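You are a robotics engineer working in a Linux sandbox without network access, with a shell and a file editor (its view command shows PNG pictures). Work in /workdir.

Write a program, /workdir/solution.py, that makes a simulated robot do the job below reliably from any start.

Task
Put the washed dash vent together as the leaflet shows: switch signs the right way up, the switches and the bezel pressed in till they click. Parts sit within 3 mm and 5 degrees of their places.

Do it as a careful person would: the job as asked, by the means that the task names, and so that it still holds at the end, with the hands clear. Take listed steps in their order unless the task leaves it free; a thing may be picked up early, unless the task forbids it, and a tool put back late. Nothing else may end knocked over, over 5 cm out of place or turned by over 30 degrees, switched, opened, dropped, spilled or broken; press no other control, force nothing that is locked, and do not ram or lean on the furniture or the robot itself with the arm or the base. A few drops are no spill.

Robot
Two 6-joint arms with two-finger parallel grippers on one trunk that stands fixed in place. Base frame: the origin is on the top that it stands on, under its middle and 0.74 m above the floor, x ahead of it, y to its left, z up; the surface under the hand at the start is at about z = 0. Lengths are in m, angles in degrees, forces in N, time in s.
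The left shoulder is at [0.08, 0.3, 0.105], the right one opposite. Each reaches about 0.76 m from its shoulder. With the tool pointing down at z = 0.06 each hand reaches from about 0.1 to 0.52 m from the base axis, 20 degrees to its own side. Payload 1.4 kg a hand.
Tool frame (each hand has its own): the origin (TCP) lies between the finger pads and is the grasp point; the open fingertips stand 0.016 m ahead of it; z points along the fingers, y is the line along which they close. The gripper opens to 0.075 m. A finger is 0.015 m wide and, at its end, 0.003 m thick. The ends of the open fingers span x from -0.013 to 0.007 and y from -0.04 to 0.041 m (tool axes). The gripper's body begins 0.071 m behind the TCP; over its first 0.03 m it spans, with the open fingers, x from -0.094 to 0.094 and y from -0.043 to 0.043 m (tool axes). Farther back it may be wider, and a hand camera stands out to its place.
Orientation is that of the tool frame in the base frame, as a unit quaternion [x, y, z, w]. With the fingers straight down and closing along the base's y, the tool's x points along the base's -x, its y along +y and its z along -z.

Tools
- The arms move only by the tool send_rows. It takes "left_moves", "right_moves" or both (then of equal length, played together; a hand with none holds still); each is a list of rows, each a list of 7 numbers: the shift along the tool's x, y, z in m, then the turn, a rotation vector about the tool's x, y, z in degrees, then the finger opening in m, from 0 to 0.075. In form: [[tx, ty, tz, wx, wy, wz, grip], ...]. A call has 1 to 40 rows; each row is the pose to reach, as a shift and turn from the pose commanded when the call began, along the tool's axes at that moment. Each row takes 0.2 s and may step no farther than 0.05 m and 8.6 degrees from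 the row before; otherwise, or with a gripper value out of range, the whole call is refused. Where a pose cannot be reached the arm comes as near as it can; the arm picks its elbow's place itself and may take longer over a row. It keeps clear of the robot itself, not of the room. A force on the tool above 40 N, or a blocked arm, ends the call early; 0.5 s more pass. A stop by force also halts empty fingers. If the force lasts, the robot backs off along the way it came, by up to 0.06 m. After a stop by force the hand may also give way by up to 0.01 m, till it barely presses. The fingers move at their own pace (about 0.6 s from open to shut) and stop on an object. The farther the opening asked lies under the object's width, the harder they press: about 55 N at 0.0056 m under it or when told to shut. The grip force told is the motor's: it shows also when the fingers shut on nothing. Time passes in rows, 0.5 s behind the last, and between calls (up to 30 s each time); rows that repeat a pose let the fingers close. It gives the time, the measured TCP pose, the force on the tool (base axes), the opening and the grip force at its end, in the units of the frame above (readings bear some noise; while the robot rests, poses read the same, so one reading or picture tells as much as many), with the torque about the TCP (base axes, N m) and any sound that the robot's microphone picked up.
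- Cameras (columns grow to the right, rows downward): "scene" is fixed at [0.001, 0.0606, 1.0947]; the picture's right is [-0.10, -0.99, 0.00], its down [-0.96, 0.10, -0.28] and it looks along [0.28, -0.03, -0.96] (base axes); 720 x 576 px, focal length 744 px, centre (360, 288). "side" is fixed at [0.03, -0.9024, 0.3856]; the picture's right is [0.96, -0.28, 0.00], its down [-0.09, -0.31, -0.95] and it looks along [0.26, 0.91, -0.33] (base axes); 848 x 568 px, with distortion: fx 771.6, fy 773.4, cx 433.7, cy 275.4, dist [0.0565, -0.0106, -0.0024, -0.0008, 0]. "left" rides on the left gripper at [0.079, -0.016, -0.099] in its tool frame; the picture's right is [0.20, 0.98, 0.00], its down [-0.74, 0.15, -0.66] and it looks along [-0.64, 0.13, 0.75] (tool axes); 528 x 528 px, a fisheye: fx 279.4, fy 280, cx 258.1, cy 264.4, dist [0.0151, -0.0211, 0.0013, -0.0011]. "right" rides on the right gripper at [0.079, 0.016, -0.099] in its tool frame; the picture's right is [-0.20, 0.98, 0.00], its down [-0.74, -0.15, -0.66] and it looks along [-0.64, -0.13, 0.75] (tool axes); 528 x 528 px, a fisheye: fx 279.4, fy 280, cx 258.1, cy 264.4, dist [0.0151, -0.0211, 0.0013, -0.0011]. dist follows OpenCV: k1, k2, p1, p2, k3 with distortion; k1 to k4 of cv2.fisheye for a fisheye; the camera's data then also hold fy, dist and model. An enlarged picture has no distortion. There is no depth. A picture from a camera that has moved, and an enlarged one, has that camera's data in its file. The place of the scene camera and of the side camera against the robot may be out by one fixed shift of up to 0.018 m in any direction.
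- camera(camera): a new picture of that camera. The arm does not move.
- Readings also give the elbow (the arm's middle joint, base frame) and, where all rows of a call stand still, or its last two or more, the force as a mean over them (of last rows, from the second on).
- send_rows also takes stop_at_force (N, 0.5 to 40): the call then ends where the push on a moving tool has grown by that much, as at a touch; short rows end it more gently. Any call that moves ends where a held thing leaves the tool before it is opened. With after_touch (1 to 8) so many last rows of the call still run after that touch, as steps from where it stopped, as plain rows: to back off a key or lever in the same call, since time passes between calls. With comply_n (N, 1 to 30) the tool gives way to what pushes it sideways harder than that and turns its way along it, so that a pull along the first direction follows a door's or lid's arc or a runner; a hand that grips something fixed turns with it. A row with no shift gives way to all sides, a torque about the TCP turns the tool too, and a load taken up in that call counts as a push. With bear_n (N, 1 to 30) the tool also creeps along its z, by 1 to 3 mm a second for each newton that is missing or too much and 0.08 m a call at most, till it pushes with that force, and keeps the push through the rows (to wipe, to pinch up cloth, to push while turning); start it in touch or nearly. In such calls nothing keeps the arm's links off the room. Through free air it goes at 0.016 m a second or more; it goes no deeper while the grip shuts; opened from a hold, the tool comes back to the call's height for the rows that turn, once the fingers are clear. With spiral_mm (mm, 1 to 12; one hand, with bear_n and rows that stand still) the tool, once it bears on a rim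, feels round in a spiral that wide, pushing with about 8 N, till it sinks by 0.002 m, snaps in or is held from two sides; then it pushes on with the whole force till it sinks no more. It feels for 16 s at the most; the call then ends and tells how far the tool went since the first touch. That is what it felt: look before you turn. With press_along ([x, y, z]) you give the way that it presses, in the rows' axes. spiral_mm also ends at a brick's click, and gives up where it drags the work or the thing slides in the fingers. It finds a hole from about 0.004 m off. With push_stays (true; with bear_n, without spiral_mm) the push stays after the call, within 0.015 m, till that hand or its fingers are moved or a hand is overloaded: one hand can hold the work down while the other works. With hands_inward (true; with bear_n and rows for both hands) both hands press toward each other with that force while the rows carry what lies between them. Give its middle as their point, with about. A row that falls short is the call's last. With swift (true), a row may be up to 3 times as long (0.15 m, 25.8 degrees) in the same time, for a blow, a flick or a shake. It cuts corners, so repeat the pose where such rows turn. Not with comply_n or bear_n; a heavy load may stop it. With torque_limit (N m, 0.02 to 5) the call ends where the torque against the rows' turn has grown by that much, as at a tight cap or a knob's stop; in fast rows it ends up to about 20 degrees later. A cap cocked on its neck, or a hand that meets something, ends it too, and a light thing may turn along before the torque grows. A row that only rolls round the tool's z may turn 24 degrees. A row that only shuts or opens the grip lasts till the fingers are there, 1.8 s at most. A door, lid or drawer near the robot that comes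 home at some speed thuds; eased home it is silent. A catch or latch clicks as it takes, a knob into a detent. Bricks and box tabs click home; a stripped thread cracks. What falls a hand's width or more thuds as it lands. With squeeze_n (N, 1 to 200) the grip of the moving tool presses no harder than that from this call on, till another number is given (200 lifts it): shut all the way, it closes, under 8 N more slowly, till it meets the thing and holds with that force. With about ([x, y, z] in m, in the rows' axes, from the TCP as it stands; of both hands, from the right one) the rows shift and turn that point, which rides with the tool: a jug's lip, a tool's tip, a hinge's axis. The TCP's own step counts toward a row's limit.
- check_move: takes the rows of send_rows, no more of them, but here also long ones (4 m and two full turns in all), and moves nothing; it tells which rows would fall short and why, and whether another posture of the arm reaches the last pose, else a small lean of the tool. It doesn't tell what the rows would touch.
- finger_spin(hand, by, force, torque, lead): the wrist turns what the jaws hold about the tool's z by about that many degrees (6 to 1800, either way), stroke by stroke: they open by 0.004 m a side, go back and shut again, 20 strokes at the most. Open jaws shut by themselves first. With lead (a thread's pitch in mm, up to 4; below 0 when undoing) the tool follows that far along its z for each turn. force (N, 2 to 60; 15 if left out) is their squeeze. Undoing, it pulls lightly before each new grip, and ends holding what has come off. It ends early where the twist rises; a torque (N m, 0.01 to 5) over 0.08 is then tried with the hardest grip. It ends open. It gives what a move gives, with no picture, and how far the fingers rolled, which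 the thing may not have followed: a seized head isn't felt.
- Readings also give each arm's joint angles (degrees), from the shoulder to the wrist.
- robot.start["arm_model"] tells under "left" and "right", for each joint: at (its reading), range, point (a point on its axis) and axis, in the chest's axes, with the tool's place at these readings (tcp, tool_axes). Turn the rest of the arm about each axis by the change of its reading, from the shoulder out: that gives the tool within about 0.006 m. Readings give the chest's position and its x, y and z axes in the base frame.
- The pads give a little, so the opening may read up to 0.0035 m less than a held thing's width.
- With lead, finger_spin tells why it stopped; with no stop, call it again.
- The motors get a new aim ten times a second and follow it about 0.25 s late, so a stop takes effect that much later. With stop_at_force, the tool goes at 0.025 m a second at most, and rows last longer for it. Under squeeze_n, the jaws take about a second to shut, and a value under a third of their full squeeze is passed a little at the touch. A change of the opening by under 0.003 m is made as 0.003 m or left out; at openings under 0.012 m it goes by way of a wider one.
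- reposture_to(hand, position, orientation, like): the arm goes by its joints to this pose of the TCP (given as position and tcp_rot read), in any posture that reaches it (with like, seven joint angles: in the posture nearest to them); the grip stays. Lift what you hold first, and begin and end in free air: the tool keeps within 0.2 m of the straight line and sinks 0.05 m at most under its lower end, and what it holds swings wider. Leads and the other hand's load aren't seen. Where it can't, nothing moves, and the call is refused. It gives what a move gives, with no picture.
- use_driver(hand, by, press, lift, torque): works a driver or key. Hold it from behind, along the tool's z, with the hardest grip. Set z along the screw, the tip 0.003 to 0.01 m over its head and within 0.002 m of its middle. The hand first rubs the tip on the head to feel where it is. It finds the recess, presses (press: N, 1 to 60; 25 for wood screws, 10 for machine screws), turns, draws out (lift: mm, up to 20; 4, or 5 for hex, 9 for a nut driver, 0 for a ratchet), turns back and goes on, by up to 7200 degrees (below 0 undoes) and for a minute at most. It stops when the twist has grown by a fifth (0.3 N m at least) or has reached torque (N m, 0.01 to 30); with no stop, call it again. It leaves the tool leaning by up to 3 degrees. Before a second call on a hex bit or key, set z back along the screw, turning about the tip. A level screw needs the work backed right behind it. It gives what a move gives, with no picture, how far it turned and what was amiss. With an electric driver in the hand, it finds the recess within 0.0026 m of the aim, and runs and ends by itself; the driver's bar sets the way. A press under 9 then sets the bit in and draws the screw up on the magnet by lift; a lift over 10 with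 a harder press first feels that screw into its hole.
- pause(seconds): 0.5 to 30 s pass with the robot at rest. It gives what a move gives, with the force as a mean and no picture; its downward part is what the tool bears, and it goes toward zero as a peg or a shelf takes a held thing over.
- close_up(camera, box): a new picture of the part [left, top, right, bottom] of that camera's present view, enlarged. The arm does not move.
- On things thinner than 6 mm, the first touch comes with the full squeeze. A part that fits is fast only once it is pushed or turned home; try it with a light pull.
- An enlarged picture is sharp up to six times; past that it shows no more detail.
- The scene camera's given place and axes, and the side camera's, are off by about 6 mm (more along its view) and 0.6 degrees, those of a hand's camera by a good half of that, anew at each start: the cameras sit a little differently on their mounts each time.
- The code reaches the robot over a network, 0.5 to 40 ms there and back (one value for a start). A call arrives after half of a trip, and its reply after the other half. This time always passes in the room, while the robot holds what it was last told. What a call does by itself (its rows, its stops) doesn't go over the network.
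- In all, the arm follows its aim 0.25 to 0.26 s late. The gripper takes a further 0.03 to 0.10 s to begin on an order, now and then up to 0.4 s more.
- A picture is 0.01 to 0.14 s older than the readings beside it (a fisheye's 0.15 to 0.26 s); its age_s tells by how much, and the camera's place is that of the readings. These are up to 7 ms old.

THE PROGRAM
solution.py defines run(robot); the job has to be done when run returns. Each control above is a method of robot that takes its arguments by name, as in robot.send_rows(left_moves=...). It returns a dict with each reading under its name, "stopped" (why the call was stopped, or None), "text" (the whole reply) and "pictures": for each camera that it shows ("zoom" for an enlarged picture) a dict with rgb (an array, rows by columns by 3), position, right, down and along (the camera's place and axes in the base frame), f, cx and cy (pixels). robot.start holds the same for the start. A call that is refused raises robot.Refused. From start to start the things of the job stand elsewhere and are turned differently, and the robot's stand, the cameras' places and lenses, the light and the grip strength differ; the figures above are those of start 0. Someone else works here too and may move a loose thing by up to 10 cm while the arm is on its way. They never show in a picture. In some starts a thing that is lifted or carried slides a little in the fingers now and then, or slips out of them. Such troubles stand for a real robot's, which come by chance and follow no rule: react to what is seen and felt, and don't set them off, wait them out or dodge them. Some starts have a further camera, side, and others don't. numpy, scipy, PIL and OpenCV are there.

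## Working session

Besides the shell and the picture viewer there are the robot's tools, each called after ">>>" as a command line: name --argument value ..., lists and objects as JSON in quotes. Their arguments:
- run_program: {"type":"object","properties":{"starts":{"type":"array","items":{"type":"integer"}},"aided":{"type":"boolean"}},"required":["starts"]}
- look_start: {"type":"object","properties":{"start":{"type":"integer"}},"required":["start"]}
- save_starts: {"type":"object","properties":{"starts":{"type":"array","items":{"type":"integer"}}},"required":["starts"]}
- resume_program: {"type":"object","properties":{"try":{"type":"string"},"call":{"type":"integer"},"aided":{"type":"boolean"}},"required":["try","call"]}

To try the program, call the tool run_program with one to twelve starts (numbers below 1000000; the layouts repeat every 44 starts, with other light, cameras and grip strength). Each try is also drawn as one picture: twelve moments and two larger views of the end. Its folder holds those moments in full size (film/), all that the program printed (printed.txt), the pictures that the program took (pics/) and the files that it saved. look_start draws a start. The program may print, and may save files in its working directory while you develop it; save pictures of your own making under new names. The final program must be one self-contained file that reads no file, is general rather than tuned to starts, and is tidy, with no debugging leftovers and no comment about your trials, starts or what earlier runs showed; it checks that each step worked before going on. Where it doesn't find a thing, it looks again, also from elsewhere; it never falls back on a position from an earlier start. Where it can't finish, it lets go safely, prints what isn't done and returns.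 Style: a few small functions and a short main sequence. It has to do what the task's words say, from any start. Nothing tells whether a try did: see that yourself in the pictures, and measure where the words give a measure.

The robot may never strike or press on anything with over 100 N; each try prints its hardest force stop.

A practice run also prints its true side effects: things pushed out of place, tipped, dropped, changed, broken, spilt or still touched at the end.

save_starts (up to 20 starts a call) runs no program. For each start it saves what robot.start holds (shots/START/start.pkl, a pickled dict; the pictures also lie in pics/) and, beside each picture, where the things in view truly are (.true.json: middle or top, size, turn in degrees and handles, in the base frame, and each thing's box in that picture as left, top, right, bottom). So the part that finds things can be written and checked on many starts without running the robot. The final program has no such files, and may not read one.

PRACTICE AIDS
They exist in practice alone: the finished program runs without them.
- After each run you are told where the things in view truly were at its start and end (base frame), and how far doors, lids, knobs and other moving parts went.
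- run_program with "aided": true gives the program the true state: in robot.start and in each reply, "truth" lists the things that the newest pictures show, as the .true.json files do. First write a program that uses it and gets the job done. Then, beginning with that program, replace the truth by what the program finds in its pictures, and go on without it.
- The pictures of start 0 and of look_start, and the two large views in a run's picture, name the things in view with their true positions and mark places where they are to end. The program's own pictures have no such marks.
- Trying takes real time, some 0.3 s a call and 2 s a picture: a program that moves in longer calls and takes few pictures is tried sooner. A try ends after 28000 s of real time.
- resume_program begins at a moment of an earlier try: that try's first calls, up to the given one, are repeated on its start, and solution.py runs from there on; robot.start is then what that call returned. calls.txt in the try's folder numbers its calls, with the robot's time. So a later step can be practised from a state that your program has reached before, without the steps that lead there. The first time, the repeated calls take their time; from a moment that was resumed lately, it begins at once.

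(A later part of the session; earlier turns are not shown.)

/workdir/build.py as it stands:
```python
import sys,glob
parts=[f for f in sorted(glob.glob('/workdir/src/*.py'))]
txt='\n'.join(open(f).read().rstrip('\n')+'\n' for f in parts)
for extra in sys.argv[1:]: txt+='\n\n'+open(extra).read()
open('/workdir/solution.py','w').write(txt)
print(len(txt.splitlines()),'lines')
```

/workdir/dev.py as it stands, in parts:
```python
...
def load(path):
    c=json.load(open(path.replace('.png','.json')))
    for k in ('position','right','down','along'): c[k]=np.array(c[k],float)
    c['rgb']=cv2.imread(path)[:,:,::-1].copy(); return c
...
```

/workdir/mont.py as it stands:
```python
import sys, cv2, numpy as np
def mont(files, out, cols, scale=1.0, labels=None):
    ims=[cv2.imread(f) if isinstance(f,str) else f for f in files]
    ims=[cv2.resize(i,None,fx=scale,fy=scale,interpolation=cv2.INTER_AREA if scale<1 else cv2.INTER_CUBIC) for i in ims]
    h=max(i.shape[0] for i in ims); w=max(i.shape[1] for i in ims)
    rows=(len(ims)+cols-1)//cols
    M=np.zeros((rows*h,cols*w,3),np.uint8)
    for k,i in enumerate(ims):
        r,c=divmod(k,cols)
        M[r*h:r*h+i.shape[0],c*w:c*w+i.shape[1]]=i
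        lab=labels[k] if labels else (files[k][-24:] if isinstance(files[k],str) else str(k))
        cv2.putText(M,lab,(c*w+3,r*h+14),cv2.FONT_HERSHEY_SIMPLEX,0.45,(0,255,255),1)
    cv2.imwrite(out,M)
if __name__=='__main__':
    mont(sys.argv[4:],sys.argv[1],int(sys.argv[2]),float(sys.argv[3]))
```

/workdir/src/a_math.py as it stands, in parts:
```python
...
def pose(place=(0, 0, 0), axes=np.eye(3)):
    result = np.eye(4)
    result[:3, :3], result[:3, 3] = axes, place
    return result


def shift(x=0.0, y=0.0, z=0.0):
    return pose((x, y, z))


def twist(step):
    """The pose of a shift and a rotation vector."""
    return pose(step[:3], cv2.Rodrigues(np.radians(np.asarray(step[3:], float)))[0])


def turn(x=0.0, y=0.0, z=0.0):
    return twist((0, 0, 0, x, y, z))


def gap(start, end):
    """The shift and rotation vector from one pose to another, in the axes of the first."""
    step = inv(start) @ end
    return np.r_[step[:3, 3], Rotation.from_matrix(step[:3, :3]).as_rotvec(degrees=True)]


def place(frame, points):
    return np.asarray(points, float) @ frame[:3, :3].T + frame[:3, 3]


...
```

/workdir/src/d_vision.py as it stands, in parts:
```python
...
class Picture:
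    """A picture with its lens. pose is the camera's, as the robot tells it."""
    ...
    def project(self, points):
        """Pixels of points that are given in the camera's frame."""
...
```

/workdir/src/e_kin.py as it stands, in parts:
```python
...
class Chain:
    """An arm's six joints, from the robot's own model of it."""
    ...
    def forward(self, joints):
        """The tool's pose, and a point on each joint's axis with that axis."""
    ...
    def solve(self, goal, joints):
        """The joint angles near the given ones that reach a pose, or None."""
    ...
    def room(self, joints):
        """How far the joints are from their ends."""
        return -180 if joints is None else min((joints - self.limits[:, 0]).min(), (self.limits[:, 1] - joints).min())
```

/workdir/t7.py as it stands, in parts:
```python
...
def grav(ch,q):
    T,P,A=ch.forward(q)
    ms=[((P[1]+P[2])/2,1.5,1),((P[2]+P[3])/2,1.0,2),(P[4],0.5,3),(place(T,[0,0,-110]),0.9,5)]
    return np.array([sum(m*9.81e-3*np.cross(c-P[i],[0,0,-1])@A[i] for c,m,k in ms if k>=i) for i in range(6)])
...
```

```bash
cd /workdir && cat t7.py t8.py x_fr.py t3.py; ls runs; ls v | head -50
```

```text
from lib import *
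from scipy.optimize import least_squares
D=pickle.load(open('cal2.pkl','rb'))
def readq(ch,d,side):
    q=np.array(d[side+'_joint angles'])[ch.used]; T=pose(np.array(d[side+'_position'])*1000,Rotation.from_quat(d[side+'_tcp_rot']).as_matrix())
    tool,J=ch.slopes(q); w=np.array([1,1,1,1,1,1.])**2
    return q+np.linalg.solve(J.T@(J*w[:,None])+np.eye(6)*1.5,J.T@(w*gap(tool,T)))
def grav(ch,q):
    T,P,A=ch.forward(q)
    ms=[((P[1]+P[2])/2,1.5,1),((P[2]+P[3])/2,1.0,2),(P[4],0.5,3),(place(T,[0,0,-110]),0.9,5)]
    return np.array([sum(m*9.81e-3*np.cross(c-P[i],[0,0,-1])@A[i] for c,m,k in ms if k>=i) for i in range(6)])
for (run,side),(am,X,rows) in D.items():
    ch=Chain(am,shift(z=105))
    Q=np.array([readq(ch,r['d'],side) for r in rows]); C=np.array([r['true']@X for r in rows]); G=np.array([grav(ch,q) for q in Q])
    E=np.array([r['qs'][-1] for r in rows])-Q
    sg=1 if side=='right' else -1
    X0=X.copy(); X0[:3,3]=(79,16.3*sg,-99.8)
    def run_(feats,name):
        F=np.stack(feats,2) if feats else np.zeros((len(Q),6,0)); n=F.shape[2]
        def res(p,raw=False):
            k=p[18:].reshape(6,n); dq=p[:6]+(F*k).sum(2)
            r=np.array([gap(twist(p[12:18])@ch.forward(q+d)[0],c@inv(X0@twist(p[6:12]))) for q,d,c in zip(Q,dq,C)])
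            if raw: return r
            return np.r_[(r/np.array([.5,.5,.5,.15,.15,.15])).ravel(),p[:6]/3,p[6:9]/3,p[9:12]/.4,p[12:15]/2,p[15:18]/.2,p[18:]/1]
        s=least_squares(res,np.zeros(18+6*n),loss='soft_l1',f_scale=2); p=s.x
        print(' ',name,'sd',res(p,True).std(0),'| dq',p[:6],'X',p[6:12],'B',p[12:18]); 
        if n: print('      k',*p[18:].reshape(6,n).T)
        return res(p,True)
    print(run,side)
    run_([],'const')
    run_([G],'grav')
    run_([G,E],'grav+lag')
    run_([G,E,np.radians(Q-Q.mean(0)),np.radians(Q-Q.mean(0))**2],'grav+lag+poly')
from lib import *
from t3 import crude_block
def readq(ch,d,side):
    q=np.array(d[side+'_joint angles'])[ch.used]; T=pose(np.array(d[side+'_position'])*1000,Rotation.from_quat(d[side+'_tcp_rot']).as_matrix())
    tool,J=ch.slopes(q)
    return q+np.linalg.solve(J.T@J+np.eye(6)*1.5,J.T@gap(tool,T))
if __name__=='__main__':
    log=pickle.load(open(sorted(glob.glob('runs/*/log.pkl'))[-1],'rb')); ch=Chain(log[0][1]['arm_model']['right'],shift(z=105))
    sg=np.array([1,1,-1,1,1,1.]); sec=0; R=[[],[],[],[]]; fr=None; X=None
    for e in log[1:]:
        if e[0]=='mark': sec+=1
        if e[0]=='move': R[sec].append([e[2][-1],readq(ch,e[3],'right'),None])
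        if e[0]=='pic':
            pic=Picture(e[2]); crude_block(pic,'right'); T=ch.forward(R[sec][-1][1])[0]
            if fr is None:
                g=inv(pic.pose)@shift(270,30,0); piv=inv(g)@shift(z=130)
                f=search_edges(pic,FIXTURES,[g@piv@turn(z=a)@inv(piv) for a in (-5,-2.5,0,2.5,5)],36,(20,20,20,6,6,6),scale=2,pivot=piv); X=inv(T)@pic.pose; fr=T@X@f.frame
            f=fit_edges(pic,FIXTURES,inv(T@X)@fr,(20,20,20,5,5,5)); R[sec][-1][2]=gap(T,fr@inv(f.frame)@inv(X))
    q0=R[0][0][0]
    c=np.array([(r[0]-q0)*sg for r in R[0]]); m=np.array([(r[1]-q0)*sg for r in R[0]])
    mont([plot([(c[:,i],m[:,i])]) for i in range(6)],'v/a.png',3)
    for k in range(3):
        for s in (0,1):
            rr=R[1][8*k+s:8*k+8:2]; e=np.array([(r[1]-r[0])*sg for r in rr]); t=np.array([r[2] for r in rr]); print('ramp',k,s,e.mean(0),e.std(0),'| cam',t.mean(0),t.std(0))
    for r in R[2]: print((r[1]-r[0])*sg)
    for k in range(3):
        rr=R[3][6*k:6*k+6]; e=np.array([(r[1]-r[0])*sg for r in rr]); t=np.array([r[2] for r in rr]); print('dither',k,e.mean(0),e.std(0),'| cam',t.mean(0),t.std(0))
import pickle
def pointing(x,y,z,yaw): return shift(x,y,z)@turn(z=yaw)@turn(y=180)
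class A:
    def __init__(s,robot,side,log):
        s.r=robot; s.side=side; s.log=log; st=robot.start
        s.ch=Chain(st['arm_model'][side],pose(np.array(st['chest position'])*1000,np.array(st['chest axes']).T))
        s.cq=s.ch.at.copy(); s.cmd=s.ch.forward(s.cq)[0]; s.g=0.075
    def path(s,qs,**kw):
        rows=[]
        for q in qs:
            v=gap(s.cmd,s.ch.forward(q)[0]); rows.append([float(x) for x in (*(v[:3]/1000),*v[3:],s.g)])
        d=s.r.send_rows(**{s.side+'_moves':rows},**kw); s.cq=np.array(qs[-1]); s.cmd=s.ch.forward(s.cq)[0]
        s.log.append(('move',s.side,np.array(qs),{k:v for k,v in d.items() if k not in('pictures','text')})); return d
    def to(s,q,tail=()):
        n=1
        while True:
            qs=[s.cq+(q-s.cq)*k/n for k in range(n+1)]; Ts=[s.ch.forward(x)[0] for x in qs]
            v=np.array([gap(a,b) for a,b in zip(Ts,Ts[1:])])
            if norm(v[:,:3],axis=1).max()<40 and norm(v[:,3:],axis=1).max()<8: break
            n+=1
        return s.path(qs[1:]+[q+t for t in tail]+[q])
    def look(s):
        d=s.r.camera(camera=s.side); s.log.append(('pic',s.side,d['pictures'][s.side]))
def run(robot):
    log=[('start',robot.start)]; rng=np.random.default_rng(1)
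    a=A(robot,'right',log); q0=a.ch.solve(pointing(270,-20,125,0),a.cq); a.to(q0); a.look()
    sg=np.array([1,1,-1,1,1,1.]); q=q0.copy()
    for s in [1]*20+[-1]*30+[1]*10:
        q=q+s*0.1*sg; a.path([q])
    log.append(('mark',))
    for ramp in (1,3,6):
        for k in range(8):
            s=sg*(1 if k%2 else -1); qq=q0+rng.normal(0,.3,6)
            a.path([qq-s*1.6]*2+[qq-s*1.6*(1-i/ramp) for i in range(1,ramp+1)]+[qq]); a.look()
    log.append(('mark',))
    for k in range(4):
        a.path([qq]*10)
    log.append(('mark',))
    amp=np.array([0.6,1.0,1.1,0.8,0.5,0.8])*sg
    for mode in range(3):
      for k in range(6):
        qq=q0+rng.normal(0,.5,6)
        if mode==0: ks=[(1.4-0.06*i)*(-1)**i for i in range(20)]
        if mode==1: ks=[(1.2-0.05*(i//2))*(-1)**(i//2) for i in range(30)]
        if mode==2: ks=[(2.0-0.05*i)*(-1)**i for i in range(36)]
        a.path([qq+amp*x for x in ks]+[qq]); a.look()
    pickle.dump(log,open('log.pkl','wb'))
from lib import *
import t2
class Mute(Block):
    def __init__(s,c): super().__init__(c); s.edges=[]
def make(p):
    S=t2.make(p); return Shape(*S.solids, Mute(box(p['W']-1,p['L']-1,(0,p['top']-0.3))), Mute(box(50,330,(0,27))),spacing=2)
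def crude_block(pic,side):
    # rough finger mask in the fisheye picture
    polys={'right':[[(183,243),(200,290),(212,395),(335,400),(350,330),(335,217),(345,217),(400,290),(465,345),(430,440),(370,528),(200,528),(85,405),(105,350),(160,290)]],
           'left':[[(182,208),(188,280),(168,392),(315,378),(312,300),(330,235),(360,290),(425,385),(360,470),(310,528),(160,528),(100,400),(65,330),(125,280)]]}[side]
    cv2.fillPoly(pic.blocked,[np.array(p) for p in polys],1); pic.blocked=cv2.dilate(pic.blocked,np.ones((25,25)))
if __name__=='__main__':
    S=make(t2.par); W=shift(270,30,0); out={}
    for run in ('007_start0','007_start8'):
        log=pickle.load(open(f'runs/{run}/log.pkl','rb')); rec=[]
        for e in log:
            if e[0]=='move': mv=e
            if e[0]=='pic':
                pic=Picture(e[2]); crude_block(pic,e[1]); g=inv(pic.pose)@W
                piv=inv(g)@shift(z=130)
                gs=[g@piv@turn(z=a)@shift(z=b)@inv(piv) for a in (-5,-2.5,0,2.5,5) for b in (-8,0,8)]
                f=search_edges(pic,S,gs,36,(20,20,20,6,6,6),scale=2,pivot=piv)
                rec.append(dict(side=e[1],pic=e[2],frame=f.frame,sup=f.support,qs=mv[2],d=mv[3]))
        print(run,np.round([r['sup'] for r in rec],2)); out[run]=(log[0][1],rec)
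    pickle.dump(out,open('cal1.pkl','wb'))
001_start0
003_start0
004_start0
004_start8
005_start0
006_start0
006_start5
006_start8
007_start0
007_start8
008_start0
a.png
b.png
c.png
```

View /workdir/start0/pics/000_scene.png

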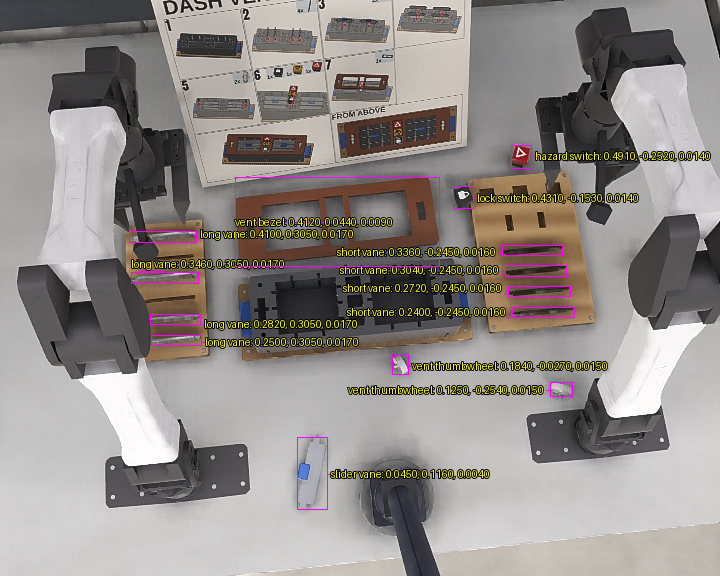

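View /workdir/start0/pics/000_right.png

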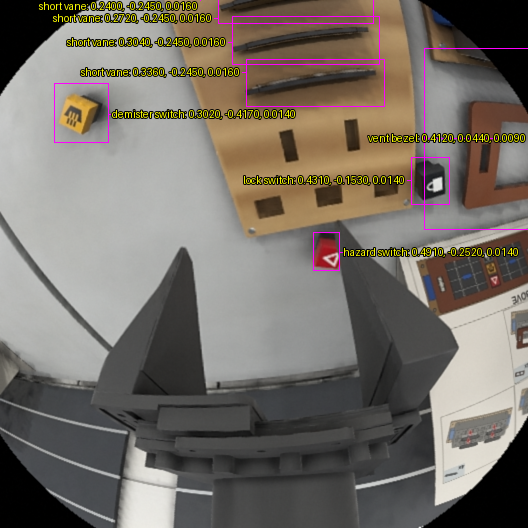

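```bash
cd /workdir && sed -n 1,200p runs/005_start0/calls.txt | cut -c1-220 | sed -n 48,100p; ls runs/005_start0/pics | grep png | tail -22 | tr '\n' ' '; python3 mont.py v/a.png 4 0.55 runs/005_start0/pics/04[3-9]_zoom.png runs/005_start0/pics/05[0-8]_zoom.png
```

```text
48 65.8 s close_up
49 66.8 s pause
000_left.png 000_right.png 000_scene.png 000_side.png 002_zoom.png 004_zoom.png 007_zoom.png 010_zoom.png 013_zoom.png 017_zoom.png 021_zoom.png 024_zoom.png 026_zoom.png 030_zoom.png 033_zoom.png 036_zoom.png 043_zoom.png 045_zoom.png 048_zoom.png 051_zoom.png 055_zoom.png 058_zoom.png 
```

View /workdir/v/a.png

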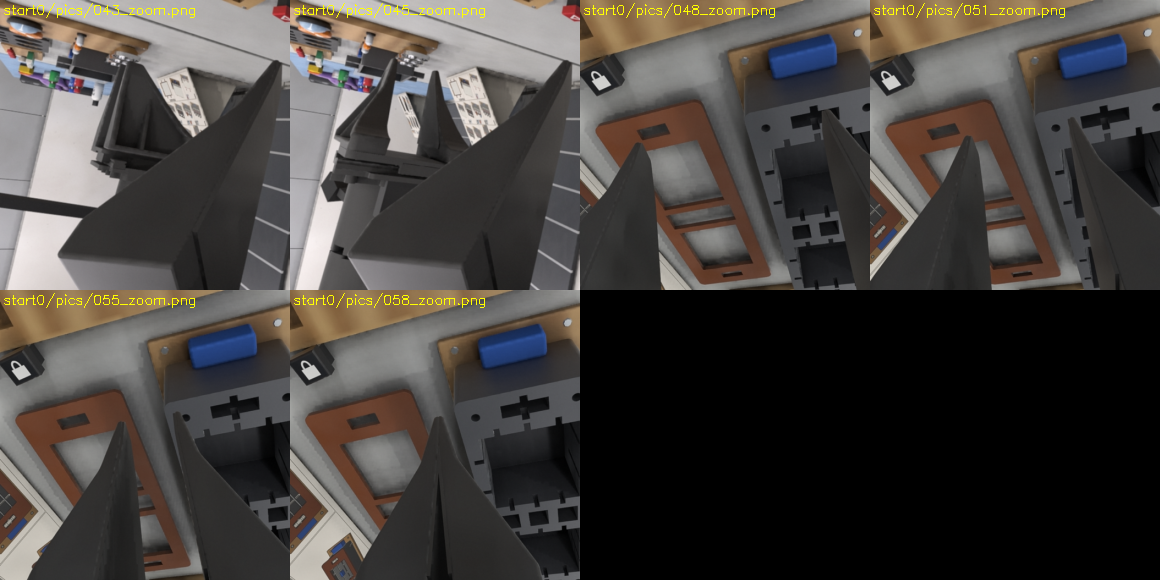

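```bash
cd /workdir && cat > t12.py <<'E'
from lib import *
st=pickle.load(open('shots/0/start.pkl','rb'))
ch={s:Chain(st['arm_model'][s],shift(z=105)) for s in ('left','right')}
print(st['arm_model']['left'])
def pointing(x,y,z,yaw): return shift(x,y,z)@turn(z=yaw)@turn(y=180)
c=ch['left']
for z in (10,40,75,110,150):
  for tilt in (0,15,30,45,60):
    ok=[r for r in range(0,800,10) if c.room(c.solve(shift(80+r,300,z)@turn(y=-tilt)@turn(y=180),c.at))>1]
    print(z,tilt,(min(ok),max(ok)) if ok else None,end=' | ')
  print()
for n in range(20):
    T={}
    for f in glob.glob(f'shots/{n}/pics/*.true.json'):
        d=json.load(open(f))
        for t in (d if isinstance(d,list) else d.get('things',d)):
            T[(t['name'],tuple(np.round(t.get('middle',t.get('top')),3)))]=t
    s=pickle.load(open(f'shots/{n}/start.pkl','rb'))
    sv=[k[1] for k in T if k[0]=='short vane']; lv=[k[1] for k in T if k[0]=='long vane']
    print(n,'chest',s['chest position'],'short',sorted(sv)[:1],len(sv),'long',sorted(lv)[:1],len(lv), 'sh',np.array(s['arm_model']['left']['point'][0]))
E
python3 t12.py
```

```text
{'at': [0.5, 24.79, 0.0, 75.2, 80.46, 89.6, 0.49], 'range': [[-148.0, 173.0], [-88.0, 118.0], [0.0, 0.0], [2.0, 175.0], [-88.0, 88.0], [2.0, 178.0], [-118.0, 118.0]], 'point': [[0.06, 0.3, -0.0409], [0.08, 0.2998, 0.0], [0.08, 0.2998, 0.0], [0.1907, 0.2988, 0.2397], [0.4424, 0.2967, 0.2563], [0.4813, 0.2964, 0.1819], [0.4415, 0.2965, 0.147]], 'axis': [[0.0, 0.0, -1.0], [0.0086, 1.0, 0.0], [0.0, 0.0, 0.0], [0.0086, 1.0, 0.0], [0.0086, 1.0, 0.0], [0.9999, -0.0086, -0.0079], [0.008, 0.007, 0.9999]], 'slides': [False, False, False, False, False, False, False], 'tcp': [0.3965, 0.2955, 0.0163], 'tool_axes': [[-1.0, 0.0, 0.008], [0.0, 1.0, -0.007], [-0.008, -0.007, -0.9999]]}
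10 0 (0, 440) | 10 15 (0, 510) | 10 30 (40, 580) | 10 45 (110, 640) | 10 60 (250, 690) | 
40 0 (0, 430) | 40 15 (0, 500) | 40 30 (30, 570) | 40 45 (100, 630) | 40 60 (170, 690) | 
75 0 (0, 410) | 75 15 (10, 480) | 75 30 (20, 550) | 75 45 (80, 620) | 75 60 (150, 680) | 
110 0 (30, 370) | 110 15 (30, 470) | 110 30 (20, 540) | 110 45 (40, 610) | 110 60 (130, 670) | 
150 0 (100, 310) | 150 15 (60, 440) | 150 30 (40, 510) | 150 45 (20, 590) | 150 60 (90, 660) | Traceback (most recent call last):
  File "/workdir/t12.py", line 17, in <module>
    T[(t['name'],tuple(np.round(t.get('middle',t.get('top')),3)))]=t
                       ~~~~~~~~^^^^^^^^^^^^^^^^^^^^^^^^^^^^^^^^
    return _wrapfunc(a, 'round', decimals=decimals, out=out)
    return _wrapit(obj, method, *args, **kwds)
    result = getattr(arr, method)(*args, **kwds)
TypeError: unsupported operand type(s) for *: 'NoneType' and 'float'
```

```bash
cd /workdir && python3 -c "
import json
print(json.dumps(json.load(open('shots/0/pics/000_scene.true.json')))[:1500])"; cat base0.py dev.py | head -60
```

```text
{"time_s": 0.0, "things": [{"name": "short vane", "centre": [0.24, -0.245, 0.016], "size": [0.09, 0.004, 0.023], "yaw": -90.0, "tilt": 0, "foot_top_z": [0.004, 0.027], "box": [512, 307, 574, 317]}, {"name": "short vane", "centre": [0.272, -0.245, 0.016], "size": [0.09, 0.004, 0.023], "yaw": -90.0, "tilt": 0, "foot_top_z": [0.004, 0.027], "box": [508, 286, 570, 296]}, {"name": "short vane", "centre": [0.304, -0.245, 0.016], "size": [0.09, 0.004, 0.023], "yaw": -90.0, "tilt": 0, "foot_top_z": [0.004, 0.027], "box": [505, 265, 566, 276]}, {"name": "short vane", "centre": [0.336, -0.245, 0.016], "size": [0.09, 0.004, 0.023], "yaw": -90.0, "tilt": 0, "foot_top_z": [0.004, 0.027], "box": [502, 245, 562, 255]}, {"name":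 "long vane", "centre": [0.25, 0.305, 0.017], "size": [0.098, 0.004, 0.025], "yaw": -90.0, "tilt": 0, "foot_top_z": [0.004, 0.029], "box": [151, 335, 201, 345]}, {"name": "long vane", "centre": [0.282, 0.305, 0.017], "size": [0.098, 0.004, 0.025], "yaw": -90.0, "tilt": 0, "foot_top_z": [0.004, 0.029], "box": [150, 314, 200, 324]}, {"name": "long vane", "centre": [0.346, 0.305, 0.017], "size": [0.098, 0.004, 0.025], "yaw": -90.0, "tilt": 0, "foot_top_z": [0.004, 0.029], "box": [131, 272, 198, 283]}, {"name": "long vane", "centre": [0.41, 0.305, 0.017], "size": [0.098, 0.004, 0.025], "yaw": -90.0, "tilt": 0, "foot_top_z": [0.004, 0.029], "box": [129, 231, 196, 242]}, {"name": "slider vane", "centre": [0.045, 0.116, 0.004], "size": [0.098, 0.008, 0.032], "yaw": 163.0, "t
import pickle, time, os, json
import numpy as np, cv2
from scipy.spatial.transform import Rotation as Rot
def down(yaw):
    return Rot.from_euler('z',yaw,degrees=True).as_matrix()@np.diag([-1.,1,-1])
def rot(ax,a): return Rot.from_euler(ax,a,degrees=True).as_matrix()
def project(c,P):
    P=np.atleast_2d(P)-c['position']; X=P@np.array([c['right'],c['down'],c['along']]).T
    if c.get('model')=='fisheye':
        r=np.hypot(X[:,0],X[:,1])+1e-12; th=np.arctan2(r,X[:,2]); k=c['dist']
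        d=th*(1+k[0]*th**2+k[1]*th**4+k[2]*th**6+k[3]*th**8)
        return np.c_[c['cx']+c['f']*d*X[:,0]/r, c['cy']+c['fy']*d*X[:,1]/r]
    return np.c_[c['cx']+c['f']*X[:,0]/X[:,2], c['cy']+c.get('fy',c['f'])*X[:,1]/X[:,2]]
class Arm:
    def __init__(s,robot,side):
        s.r=robot; s.side=side; s.read(robot.start); s.cp=s.p.copy(); s.cR=s.R.copy(); s.g=0.075
        c=robot.start['pictures'][side]; s.cam=dict(c)
        s.cam_p=s.R.T@(np.array(c['position'])-s.p); s.cam_R=s.R.T@np.array([c['right'],c['down'],c['along']]).T
    def read(s,d):
        s.p=np.array(d[s.side+'_position']); s.R=Rot.from_quat(d[s.side+'_tcp_rot']).as_matrix(); s.q=d[s.side+'_joint angles']; s.f=d[s.side+'_ft_force']
    def go(s,p,R,g=None,step=0.03,hold=1,**kw):
        g=s.g if g is None else g
        dp=s.cR.T@(np.array(p)-s.cp); w=Rot.from_matrix(s.cR.T@R).as_rotvec(degrees=True)
        n=int(max(1,np.ceil(np.linalg.norm(dp)/step),np.ceil(np.linalg.norm(w)/8)))
        rows=[[*(dp*k/n),*(w*k/n),g] for k in range(1,n+1)]
        rows+=[rows[-1]]*hold
        t=time.time()
        d=s.r.send_rows(**{s.side+'_moves':[[float(x) for x in r] for r in rows]},**kw)
        s.cp=np.array(p,float); s.cR=R; s.g=g; s.read(d)
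        print(s.side,'go',np.round(p,4),'err mm',np.round((s.p-s.cp)*1000,1),'rot',np.round(Rot.from_matrix(s.R@s.cR.T).as_rotvec(degrees=True),2),'q',s.q,'f',s.f,d['stopped'],'clock',d['clock'],'wall %.2f'%(time.time()-t))
        return d
    def zoom(s,P,half):
        c=dict(s.cam); M=s.R@s.cam_R; c.update(position=s.p+s.R@s.cam_p,right=M[:,0],down=M[:,1],along=M[:,2])
        u=project(c,P)[0]; h=half/np.linalg.norm(np.array(P)-c['position'])*280
        h=max(h,44); u=np.clip(u,h,528-h)
        return s.r.close_up(camera=s.side,box=[int(u[0]-h),int(u[1]-h),int(u[0]+h),int(u[1]+h)])
def scene_zoom(robot,P,w=120,cam='scene'):
    c=robot.start['pictures'][cam]; u=project(c,P)[0]; H,W=c['rgb'].shape[:2]; h=w*H/W
    u=np.clip(u,[w/2,h/2],[W-w/2,H-h/2])
    return robot.close_up(camera=cam,box=[int(u[0]-w/2),int(u[1]-h/2),int(u[0]+w/2),int(u[1]+h/2)])
import json, glob, numpy as np, cv2
from base0 import project
def load(path):
    c=json.load(open(path.replace('.png','.json')))
    for k in ('position','right','down','along'): c[k]=np.array(c[k],float)
    c['rgb']=cv2.imread(path)[:,:,::-1].copy(); return c
def rectify(c,x0,x1,y0,y1,z,res,gain=1.0,grid=0.01):
    # picture: columns along -y, rows along -x
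    ys=np.arange(y1,y0,-res); xs=np.arange(x1,x0,-res)
    Y,X=np.meshgrid(ys,xs); P=np.c_[X.ravel(),Y.ravel(),np.full(X.size,z)]
    u=project(c,P).reshape(*X.shape,2).astype(np.float32)-0.5
    im=cv2.remap(c['rgb'][:,:,::-1],u[...,0],u[...,1],cv2.INTER_CUBIC)
    im=(255*np.clip(im/255.*gain,0,1)).astype(np.uint8)
    if grid:
        for y in np.arange(np.ceil(y0/grid)*grid,y1,grid):
            k=int(round((y1-y)/res)); im[:6,min(k,im.shape[1]-1)]=(0,255,255); cv2.putText(im,'%d'%round(y*1000),(k-10,18),0,0.35,(0,255,255),1)
        for x in np.arange(np.ceil(x0/grid)*grid,x1,grid):
            k=int(round((x1-x)/res)); im[min(k,im.shape[0]-1),:6]=(0,255,255); cv2.putText(im,'%d'%round(x*1000),(8,k+4),0,0.35,(0,255,255),1)
    return im
```

```bash
cd /workdir && cat >> lib.py <<'E'
def truth(n):
    T={}
    for f in sorted(glob.glob(f'/workdir/shots/{n}/pics/*.true.json')):
        for t in json.load(open(f))['things']: T[(t['name'],tuple(t.get('centre',())))]=t
    return list(T.values())
def workframe(n):
    T=truth(n); sv=[t['centre'] for t in T if t['name']=='short vane']; lv=[t['centre'] for t in T if t['name']=='long vane']
    if sv: c=np.array(sv[0])*1000; y=c[1]+275; xs=[c[0]-d for d in (-30,2,34,66)]
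    else: c=np.array(lv[0])*1000; y=c[1]-275; xs=[c[0]-d for d in (-20,12,76,140)]
    x=[x for x in xs if abs((x-20+25)%50-25)<1.5 and 200<x<330][0]
    return shift(x,y,0)
E
cat > t12.py <<'E'
from lib import *
for n in range(20):
    W=workframe(n); s=pickle.load(open(f'shots/{n}/start.pkl','rb'))
    print(n,W[:2,3],np.array(s['arm_model']['left']['point'][0]),s['chest position'],end=' ')
    for t in truth(n):
        if 'vane' in t['name'] and 'slider' not in t['name']: continue
        if 'centre' in t: print('%s(%d,%d,%d|%d t%d)'%(t['name'].replace('vent ','')[:3],*(np.array(t['centre'])*1000),t['yaw'],t['tilt']),end=' ')
    print()
E
python3 t12.py
```

```text
0 [270.  30.] [ 0.06  0.3  -0.04] [0.0001, -0.0001, 0.105] sli(45,116,4|163 t83) sli(512,361,4|-80 t83) thu(184,-27,15|-65 t0) thu(125,-254,15|-21 t0) haz(491,-252,14|159 t0) dem(302,-417,14|41 t0) loc(431,-153,14|-171 t0) bez(412,44,9|-89 t0) 
1 [270.  30.] [ 0.06  0.3  -0.04] [0.0, 0.0, 0.1049] sli(484,371,4|-5 t83) sli(494,300,4|34 t83) thu(553,-334,15|-55 t0) thu(424,-417,15|134 t0) haz(530,-247,14|131 t0) dem(422,-345,14|-143 t0) loc(520,-138,14|-95 t0) bez(446,55,9|-83 t0) 
2 [ 220. -120.] [ 0.06  0.3  -0.04] [0.0, -0.0, 0.105] sli(447,211,4|-20 t83) sli(416,101,4|49 t83) thu(441,-308,15|-135 t0) thu(483,-192,15|-2 t0) haz(385,-395,16|-90 t0) dem(549,-448,14|-73 t0) loc(547,-358,14|25 t0) bez(370,-120,9|-90 t0) 
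3 [ 270. -120.] [ 0.06  0.3  -0.04] [0.0002, -0.0001, 0.105] sli(117,-11,4|-40 t83) sli(509,214,4|-24 t83) thu(507,-433,15|148 t0) thu(137,-412,15|-15 t0) haz(435,-395,16|-90 t0) dem(499,-523,14|144 t0) loc(400,-302,14|159 t0) bez(415,-96,9|-95 t0) 
4 [270.  30.] [ 0.06  0.3  -0.04] [-0.0001, 0.0002, 0.1049] sli(339,446,4|-140 t83) sli(67,131,4|-96 t83) thu(502,-224,15|176 t0) thu(122,-196,15|-155 t0) haz(601,-209,14|-20 t0) dem(435,-297,16|-90 t0) loc(511,-127,14|-178 t0) bez(424,54,9|-88 t0) 
5 [270.  30.] [ 0.06  0.3  -0.04] [0.0001, -0.0, 0.1049] sli(138,202,4|-110 t83) sli(214,396,4|174 t83) thu(598,-304,15|5 t0) thu(337,-362,15|63 t0) haz(547,-220,14|-17 t0) dem(513,-289,14|-115 t0) loc(484,-179,14|-126 t0) bez(421,18,9|-97 t0) 
6 [ 270. -170.] [ 0.06  0.3  -0.04] [0.0, 0.0, 0.1051] sli(314,105,20|-90 t0) sli(147,24,4|116 t83) thu(212,-556,15|164 t0) thu(97,-461,15|128 t0) haz(554,-400,14|22 t0) dem(517,-524,14|111 t0) loc(550,-339,14|-14 t0) bez(388,-138,9|85 t0) 
7 [270.  30.] [ 0.06  0.3  -0.04] [-0.0, -0.0001, 0.1049] sli(484,267,4|-101 t83) sli(84,168,4|156 t83) thu(208,-210,15|-15 t0) thu(175,-117,15|154 t101) haz(555,-274,14|19 t0) dem(631,-243,14|142 t0) loc(478,-236,14|-119 t0) bez(434,12,9|-94 t0) 
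8 [270.  30.] [ 0.06  0.3  -0.04] [-0.0001, 0.0, 0.105] sli(449,405,4|121 t83) sli(147,183,4|-150 t83) thu(478,-279,15|-68 t0) thu(215,-154,11|-87 t62) haz(495,-157,14|-62 t0) dem(569,-291,14|89 t0) loc(369,-152,14|82 t0) bez(408,80,9|-88 t0) 
9 [270.  30.] [ 0.06  0.3  -0.04] [0.0001, -0.0001, 0.1049] sli(369,196,4|-30 t83) sli(378,305,20|-90 t0) thu(78,-52,15|-19 t0) thu(143,102,15|-7 t0) haz(435,-245,16|-90 t0) dem(477,-271,14|-148 t0) loc(535,-233,14|115 t0) bez(446,-12,9|-94 t0) 
10 [270.  30.] [ 0.06  0.3  -0.04] [-0.0001, 0.0001, 0.1049] sli(518,302,4|-49 t83) sli(97,100,4|108 t83) thu(121,-172,15|-50 t0) thu(71,-121,15|63 t0) haz(435,-245,16|-90 t0) dem(240,-366,14|-56 t0) loc(308,-152,14|-18 t0) bez(463,70,9|-92 t0) 
11 [270.  30.] [ 0.06  0.3  -0.04] [0.0003, 0.0001, 0.1051] sli(363,439,4|76 t83) sli(378,305,20|-90 t0) thu(585,-249,15|40 t0) thu(569,-320,15|-71 t0) haz(512,-175,14|67 t0) dem(435,-297,16|-90 t0) loc(426,-130,14|119 t0) bez(428,68,9|-78 t0) 
12 [270. 130.] [ 0.06  0.3  -0.04] [0.0, -0.0, 0.1049] sli(140,459,4|63 t83) sli(526,221,4|89 t83) thu(203,53,15|161 t11) thu(340,27,15|0 t0) haz(503,-117,14|2 t0) dem(427,-242,14|-74 t0) loc(420,-33,14|-48 t0) bez(438,163,9|-83 t0) 
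13 [270.  30.] [ 0.06  0.3  -0.04] [0.0001, -0.0001, 0.1051] sli(80,82,4|-77 t83) sli(549,326,4|118 t83) thu(197,-196,15|152 t0) thu(267,-393,15|-14 t146) haz(435,-245,16|-90 t0) dem(555,-305,14|-94 t0) loc(508,-248,14|-57 t0) bez(449,66,9|-103 t0) 
14 [270. -70.] [ 0.06  0.3  -0.04] [-0.0001, 0.0, 0.105] sli(490,221,4|-83 t83) sli(147,141,4|-67 t83) thu(196,-156,15|138 t0) thu(320,-462,15|-41 t0) haz(435,-345,16|-90 t0) dem(547,-401,14|-164 t0) loc(489,-293,11|-110 t76) bez(425,-52,9|94 t0) 
15 [270.  30.] [ 0.06  0.3  -0.04] [0.0001, -0.0001, 0.1051] sli(157,-51,4|-37 t83) sli(307,401,4|146 t83) thu(57,-121,15|-22 t0) thu(329,-150,15|-24 t0) haz(479,-214,14|160 t0) dem(449,-399,14|164 t0) loc(435,-193,16|-90 t0) bez(429,55,9|-89 t0) 
16 [220. -70.] [ 0.06  0.3  -0.04] [0.0001, 0.0, 0.105] sli(146,185,17|51 t1) sli(446,93,4|172 t83) thu(251,-251,18|-163 t10) thu(102,-67,15|-88 t0) haz(465,-317,14|164 t0) dem(488,-422,14|109 t0) loc(385,-293,16|-90 t0) bez(411,-103,9|-83 t0) 
17 [ 270. -120.] [ 0.06  0.3  -0.04] [0.0, 0.0001, 0.105] sli(105,24,4|-100 t83) sli(502,125,4|75 t83) thu(86,-122,15|11 t0) thu(180,-217,15|-157 t0) haz(521,-402,14|38 t0) dem(589,-433,14|94 t0) loc(569,-333,14|21 t0) bez(430,-135,9|-85 t0) 
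18 [270.  30.] [ 0.06  0.3  -0.04] [0.0, -0.0001, 0.105] sli(274,220,4|3 t83) sli(451,280,4|89 t83) thu(120,-91,15|-71 t0) thu(526,-220,15|-73 t0) haz(435,-245,16|-90 t0) dem(578,-292,14|-13 t0) loc(577,-225,14|111 t0) bez(430,15,9|-82 t0) 
19 [270.  30.] [ 0.06  0.3  -0.04] [0.0001, -0.0, 0.105] sli(396,217,4|0 t83) sli(68,134,4|74 t83) thu(385,-220,19|-90 t0) thu(286,-373,15|-5 t0) haz(565,-216,14|-154 t0) dem(540,-275,14|176 t0) loc(513,-193,14|-145 t0) bez(428,24,9|-95 t0) 
```

```bash
cd /workdir && cat > src/f_arm.py <<'E'

# ---------------------------------------------------------------- an arm

BAND = np.array([0.33, 0.65, 0.68, 0.45, 0.33, 0.42])       # how far friction lets each joint rest from its aim
SHAKE = np.array([0.6, 1.0, -1.1, 0.8, 0.5, 0.8])           # a swing that frees each joint
PLAY = np.array([0.35, 0.1, 0.1, 0.1, 0.2, 0.2])            # the share of that lag that the link adds to its motor's
LOCAL = np.array([0.15, 0.12, 0.15, 0.2, 0.2, 0.25])        # joint errors that hold only near one posture


class Arm:
    """One arm. It learns how its true poses in the work frame differ from its readings.

    errors holds the base's and the tool's offsets, the joints' offsets, their give under weight, and local errors.
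    """

    def __init__(self, robot, side):
        start = robot.start
        self.robot, self.side = robot, side
        self.chain = Chain(start["arm_model"][side],
                           pose(np.array(start["chest position"]) * 1000, np.array(start["chest axes"]).T))
        self.read(start)
        self.aim, self.grip, self.base = self.joints.copy(), self.opening, np.eye(4)
        self.wide = Picture(start["pictures"][side])
        self.mount = inv(self.chain.forward(self.joints)[0]) @ self.wide.pose
        self.mount[:3, 3] = 79, np.copysign(16.3, self.mount[1, 3]), -99.8
        self.errors = np.r_[np.zeros(18), 0, 0.05, 0.1, 0.8, 0.6, 0, np.zeros(6)]
        self.doubt = np.diag(np.square(np.r_[12, 12, 4, 0.6, 0.6, 1, 2, 2, 2, 0.4, 0.4, 0.4, 1, 1, 1, 1.5, 1.5, 2.5,
                                             0.01, 0.1, 0.15, 0.3, 0.3, 0.01, LOCAL]))

    def read(self, reply):
        joints = np.array(reply[self.side + "_joint angles"])[self.chain.used]
        told = pose(np.array(reply[self.side + "_position"]) * 1000,
                    Rotation.from_quat(reply[self.side + "_tcp_rot"]).as_matrix())
        tool, slopes = self.chain.slopes(joints)
        self.joints = joints + np.linalg.solve(slopes.T @ slopes + 1.5 * np.eye(6), slopes.T @ gap(tool, told))
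        self.opening = reply[self.side + "_opening"] * 1000
        self.force = np.array(reply.get(self.side + "_mean force", reply[self.side + "_ft_force"]))

    def bend(self, joints, errors):
        return errors[12:18] + errors[18:24] * self.chain.loads(joints) + errors[24:]

    def tool_at(self, joints, errors=None):
        errors = self.errors if errors is None else errors
        chain = self.chain.forward(joints + self.bend(joints, errors))[0]
        return twist(errors[:6]) @ self.base @ chain @ twist(errors[6:12])

    def links(self):
        return self.joints - PLAY * np.clip(self.aim - self.joints, -2 * BAND, 2 * BAND)

    def tool(self):
        return self.tool_at(self.links())

    def eye(self):
        return self.tool() @ self.mount

    def solve(self, goal, near=None):
        """The joint readings at which the tool truly has that pose, or None."""
        goal = inv(twist(self.errors[:6]) @ self.base) @ goal @ inv(twist(self.errors[6:12]))
        joints = self.chain.solve(goal, self.joints if near is None else near)
        return None if joints is None else joints - self.bend(joints - self.bend(joints, self.errors), self.errors)

    def eye_slopes(self):
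        """How the work frame, as the camera sees it, moves with each of the errors."""
        links, back = self.links(), inv(self.eye())
        return np.array([gap(back, inv(self.tool_at(links, self.errors + 0.01 * step) @ self.mount))
                         for step in np.eye(len(self.errors))]).T / 0.01

    def learn(self, fit):
        """Takes in a fit of the fixtures."""
        slopes = self.eye_slopes()
        self.doubt = inv(inv(self.doubt) + slopes.T @ fit.knowledge @ slopes)
        self.errors = self.errors + self.doubt @ slopes.T @ fit.knowledge @ gap(inv(self.eye()), fit.frame)

    def send(self, path, **options):
        """Runs the aim through these joint angles and tells why it stopped, if it did."""
        before = self.joints
        for first in range(0, len(path), 40):
            start = self.chain.forward(self.aim)[0]
            steps = [gap(start, self.chain.forward(joints)[0]) for joints in path[first:first + 40]]
            rows = [[*map(float, step / (1000, 1000, 1000, 1, 1, 1)), self.grip / 1000] for step in steps]
            self.reply = self.robot.send_rows(**{self.side + "_moves": rows}, **options)
            self.read(self.reply)
            self.aim = self.joints.copy() if self.reply["stopped"] else np.array(path[first:first + 40][-1])
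            if self.reply["stopped"]:
                break
        kept = np.exp(-0.01 - norm(self.joints - before) / 60)
        scale = np.r_[np.ones(24), np.full(6, kept)]
        self.errors, self.doubt = self.errors * scale, self.doubt * np.outer(scale, scale)
        self.doubt[24:, 24:] += np.diag(LOCAL ** 2 * (1 - kept ** 2))
        return self.reply["stopped"]

    def spaced(self, stops, speed=1.0):
        """Rows from the present aim through these joint angles, none longer than the robot allows."""
        path = [self.aim]
        for stop in stops:
            start = path[-1]
            slopes = [self.chain.slopes(start + (stop - start) * part)[1] @ (stop - start) for part in (0, 0.5, 1)]
            count = int(max(max(norm(s[:3]) / 42, norm(s[3:]) / 7.5) for s in slopes) / speed) + 1
            path += [start + (stop - start) * (i + 1) / count for i in range(count)]
        return path[1:]

    def travel(self, stops, speed=1.0):
        stopped = self.send(self.spaced(stops, speed))
        self.aim = np.clip(self.aim, self.joints - 1.5 * BAND, self.joints + 1.5 * BAND)
        return stopped

    def set_grip(self, opening, **options):
        self.grip = float(np.clip(opening, 0, 75))
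        self.send([self.aim], **options)
E
cat >> src/e_kin.py <<'E'

    def loads(self, joints):
        """The torque of the arm's own weight on each joint, in N m."""
        tool, points, axes = self.forward(joints)
        centres = np.array([points[1:3].mean(axis=0), points[2:4].mean(axis=0), points[4], place(tool, (0, 0, -110))])
        carried = np.array([1, 2, 3, 5]) >= np.arange(6)[:, None]
        levers = centres[None, :, 0] * axes[:, 1:2] - centres[None, :, 1] * axes[:, :1] \
            - (points[:, 0] * axes[:, 1] - points[:, 1] * axes[:, 0])[:, None]
        return (levers * carried) @ np.array([1.5, 1.0, 0.5, 0.9]) * 0.00981
E
cat > x_turn.py <<'E'
import pickle
def pointing(x,y,z,yaw): return shift(x,y,z)@turn(z=yaw)@turn(y=180)
def run(robot):
    log=[('start',robot.start)]
    R,L=Arm(robot,'right'),Arm(robot,'left')
    R.travel([R.solve(pointing(130,-530,130,-70))]); L.travel([L.solve(pointing(130,530,130,70))])
    for a in (R,L):
        for g in (75,50,30,12,0):
            a.set_grip(g); a.send([a.aim]*2)
            log.append(('own',a.side,a.opening,robot.close_up(camera=a.side,box=[150,160,380,390])['pictures']['zoom']))
            if g in (75,0): log.append(('wide',a.side,a.opening,robot.camera(camera=a.side)['pictures'][a.side]))
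        a.set_grip(75)
    d=robot.camera(camera='scene'); sc=Picture(d['pictures']['scene']); log.append(('scene',d['pictures']['scene']))
    # hand level, pointing along azimuth 60 from the right shoulder
    for g in (75,0):
      for roll in range(-110,111,22 if g else 55):
        q=np.array(R.solve(shift(60,-300,0)@turn(z=-35)@shift(430,0,130)@turn(y=-88)@turn(y=180),R.chain.at)); q[5]=roll
        R.grip=g; print(R.travel([q]),R.joints.round(1)); R.send([R.aim]*2)
        T=R.chain.forward(R.joints)[0]; u=sc.project(place(inv(sc.pose)@T,(0,0,-70)))
        box=[int(u[0]-110),int(u[1]-88),int(u[0]+110),int(u[1]+88)]
        try: log.append(('turn',R.joints,R.opening,robot.close_up(camera='scene',box=box)['pictures']['zoom']))
        except robot.Refused as e: print(e)
    pickle.dump(log,open('log.pkl','wb'))
E
python3 build.py x_turn.py && python3 - <<'E'
from lib import *
exec(open('t7.py').read().split('def grav')[1].split('for (run')[0].join(['def grav','']))
st=pickle.load(open('shots/0/start.pkl','rb'))
class Rb: start=st
a=Arm(Rb,'right'); q=a.joints+np.array([20,10,-10,-30,20,10]); print(grav(a.chain,q),a.chain.loads(q))
print(a.solve(shift(60,-300,0)@turn(z=-35)@shift(430,0,130)@turn(y=-88)@turn(y=180),a.chain.at))
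sc=Picture(st['pictures']['scene'])
for az in (-35,-20,60,75):
  T=shift(60,-300,0)@turn(z=az)@shift(430,0,130)@turn(y=-88)@turn(y=180); print(az,T[:3,3],sc.project(place(inv(sc.pose)@T,[(0,0,16),(0,0,-200)])))
E
```

```text
538 lines
[ 0.    9.98  5.25  0.57 -0.09  0.08] [ 0.    9.98  5.25  0.57 -0.09  0.08]
[-35.     0.09 150.67 -60.68  90.     0.  ]
-35 [ 412.24 -546.64  130.  ] [[759.51 149.14]
 [705.02 273.82]]
-20 [ 464.07 -447.07  130.  ] [[680.06 121.99]
 [661.7  258.14]]
60 [275.    72.39 130.  ] [[319.52 288.18]
 [468.91 351.7 ]]
75 [171.29 115.35 130.  ] [[292.64 370.12]
 [457.29 395.79]]
```

```bash
cd /workdir && python3 mont.py v/a.png 3 0.55 shots/6/pics/000_scene.png shots/3/pics/000_scene.png shots/17/pics/000_scene.png
```

```text
(no output)
```

View /workdir/v/a.png

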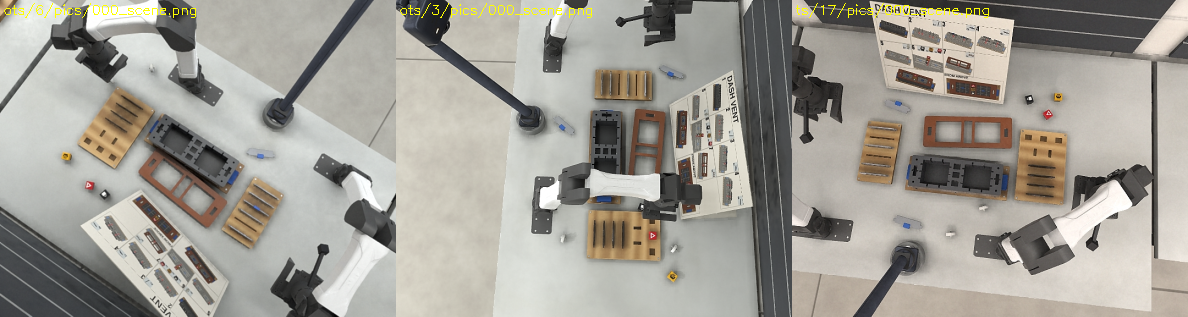

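```bash
cd /workdir && sed -i 's/turn(z=-35)@shift(430,0,130)/turn(z=-55)@shift(440,0,130)/; s/R.travel(\[R.solve(pointing(130,-530,130,-70))\]); L.travel(\[L.solve(pointing(130,530,130,70))\])/R.travel([R.solve(pointing(200,-600,110,-65))]); L.travel([L.solve(pointing(260,480,110,30))])/' x_turn.py && python3 build.py x_turn.py && python3 - <<'E'
from lib import *
st=pickle.load(open('shots/3/start.pkl','rb'))
sc=Picture(st['pictures']['scene'])
for az in (-55,-65):
  T=shift(60,-300,0)@turn(z=az)@shift(440,0,130)@turn(y=-88)@turn(y=180); print(az,T[:3,3],sc.project(place(inv(sc.pose)@T,[(0,0,16),(0,0,-70),(0,0,-200)])),sc.focal)
E
```

```text
538 lines
-55 [ 312.37 -660.43  130.  ] [[399.15 601.14]
 [369.72 553.7 ]
 [326.67 484.32]] [751.2 751.2]
-65 [ 245.95 -698.78  130.  ] [[355.32 626.44]
 [334.48 573.63]
 [304.12 496.68]] [751.2 751.2]
```

```bash
cd /workdir && python3 - <<'E'
from lib import *
st=pickle.load(open('shots/17/start.pkl','rb'))
sc=Picture(st['pictures']['scene'])
for az in (-55,-65):
  T=shift(60,-300,0)@turn(z=az)@shift(440,0,130)@turn(y=-88)@turn(y=180); print(az,T[:3,3],sc.project(place(inv(sc.pose)@T,[(0,0,16),(0,0,-70),(0,0,-200)])),sc.focal,sc.pose[:3,3])
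E
```

```text
-55 [ 312.37 -660.43  130.  ] [[637.59 318.97]
 [595.   343.76]
 [528.52 382.45]] [580.1 580.1] [ 114.3 -233.5 1076.5]
-65 [ 245.95 -698.78  130.  ] [[662.05 363.14]
 [614.45 380.29]
 [540.73 406.85]] [580.1 580.1] [ 114.3 -233.5 1076.5]
```

```bash
cd /workdir && sed -i 's/box=\[int(u\[0\]-110),int(u\[1\]-88),int(u\[0\]+110),int(u\[1\]+88)\]/box=[int(u[0]-100),int(u[1]-80),int(u[0]+100),int(u[1]+80)]/' x_turn.py && python3 build.py x_turn.py
```

```text
538 lines
```

>>> run_program --starts '[17]'

```text
start 17: the program ran to its end; ended at 73 s after 87 calls; force stops 0; side effects: none; picture: runs/009_start17/film.png
truly, at the start (base frame, m): short vane middle [0.24, -0.395, 0.016], turned -90.0 degrees; short vane middle [0.272, -0.395, 0.016], turned -90.0 degrees; short vane middle [0.304, -0.395, 0.016], turned -90.0 degrees; short vane middle [0.336, -0.395, 0.016], turned -90.0 degrees; long vane middle [0.25, 0.155, 0.017], turned -90.0 degrees; long vane middle [0.282, 0.155, 0.017], turned -90.0 degrees; long vane middle [0.346, 0.155, 0.017], turned -90.0 degrees; long vane middle [0.41, 0.155, 0.017], turned -90.0 degrees; slider vane middle [0.105, 0.024, 0.004], turned -100.0 degrees; slider vane middle [0.502, 0.125, 0.004], turned 75.0 degrees; vent thumbwheel middle [0.086, -0.122, 0.015], turned 11.0 degrees; vent thumbwheel middle [0.18, -0.217, 0.015], turned -157.0 degrees; hazard switch middle [0.521, -0.402, 0.014], turned 38.0 degrees; demister switch middle [0.589, -0.433, 0.014], turned 94.0 degrees; lock switch middle [0.569, -0.333, 0.014], turned 21.0 degrees; vent bezel middle [0.43, -0.135, 0.009], turned -85.0 degrees
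truly, at the end (base frame, m): short vane middle [0.24, -0.395, 0.016], turned -90.0 degrees; short vane middle [0.272, -0.395, 0.016], turned -90.0 degrees; short vane middle [0.304, -0.395, 0.016], turned -90.0 degrees; short vane middle [0.336, -0.395, 0.016], turned -90.0 degrees; long vane middle [0.25, 0.155, 0.017], turned -90.0 degrees; long vane middle [0.282, 0.155, 0.017], turned -90.0 degrees; long vane middle [0.346, 0.155, 0.017], turned -90.0 degrees; long vane middle [0.41, 0.155, 0.017], turned -90.0 degrees; slider vane middle [0.105, 0.024, 0.004], turned -100.0 degrees; slider vane middle [0.502, 0.125, 0.004], turned 75.0 degrees; vent thumbwheel middle [0.086, -0.122, 0.015], turned 11.0 degrees; vent thumbwheel middle [0.18, -0.217, 0.015], turned -157.0 degrees; hazard switch middle [0.521, -0.402, 0.014], turned 38.0 degrees; demister switch middle [0.589, -0.433, 0.014], turned 94.0 degrees; lock switch middle [0.569, -0.333, 0.014], turned 21.0 degrees; vent bezel middle [0.43, -0.135, 0.009], turned -85.0 degrees
None [ -55.6    2.3  148.1  -59.5   89.4 -109.4]
730 is not a number from 0 to 720
None [-54.9   2.4 148.1 -60.7  90.2 -88.3]
726 is not a number from 0 to 720
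None [-54.8   2.3 148.2 -60.7  90.3 -66.3]
None [-54.8   2.4 148.2 -60.9  90.3 -44.5]
None [-54.9   2.4 148.2 -60.8  90.3 -22.4]
None [-54.9   2.4 148.2 -60.9  90.3  -0.4]
None [-54.8   2.3 148.2 -60.9  90.2  21.6]
None [-55.    2.3 148.2 -61.   90.2  43.6]
None [-54.8   2.3 148.2 -61.1  90.3  65.7]
None [-55.    2.4 148.2 -61.   90.1  87.6]
None [-54.9   2.3 148.2 -61.2  90.1 109.5]
None [ -54.8    2.3  148.3  -61.2   90.2 -109.3]
729 is not a number from 0 to 720
None [-54.9   2.3 148.3 -60.7  90.3 -55.6]
None [-54.7   2.4 148.3 -61.   90.4  -0.5]
None [-54.8   2.4 148.3 -61.   90.1  54.5]
None [-54.9   2.3 148.3 -60.9  90.1 109.4]
```

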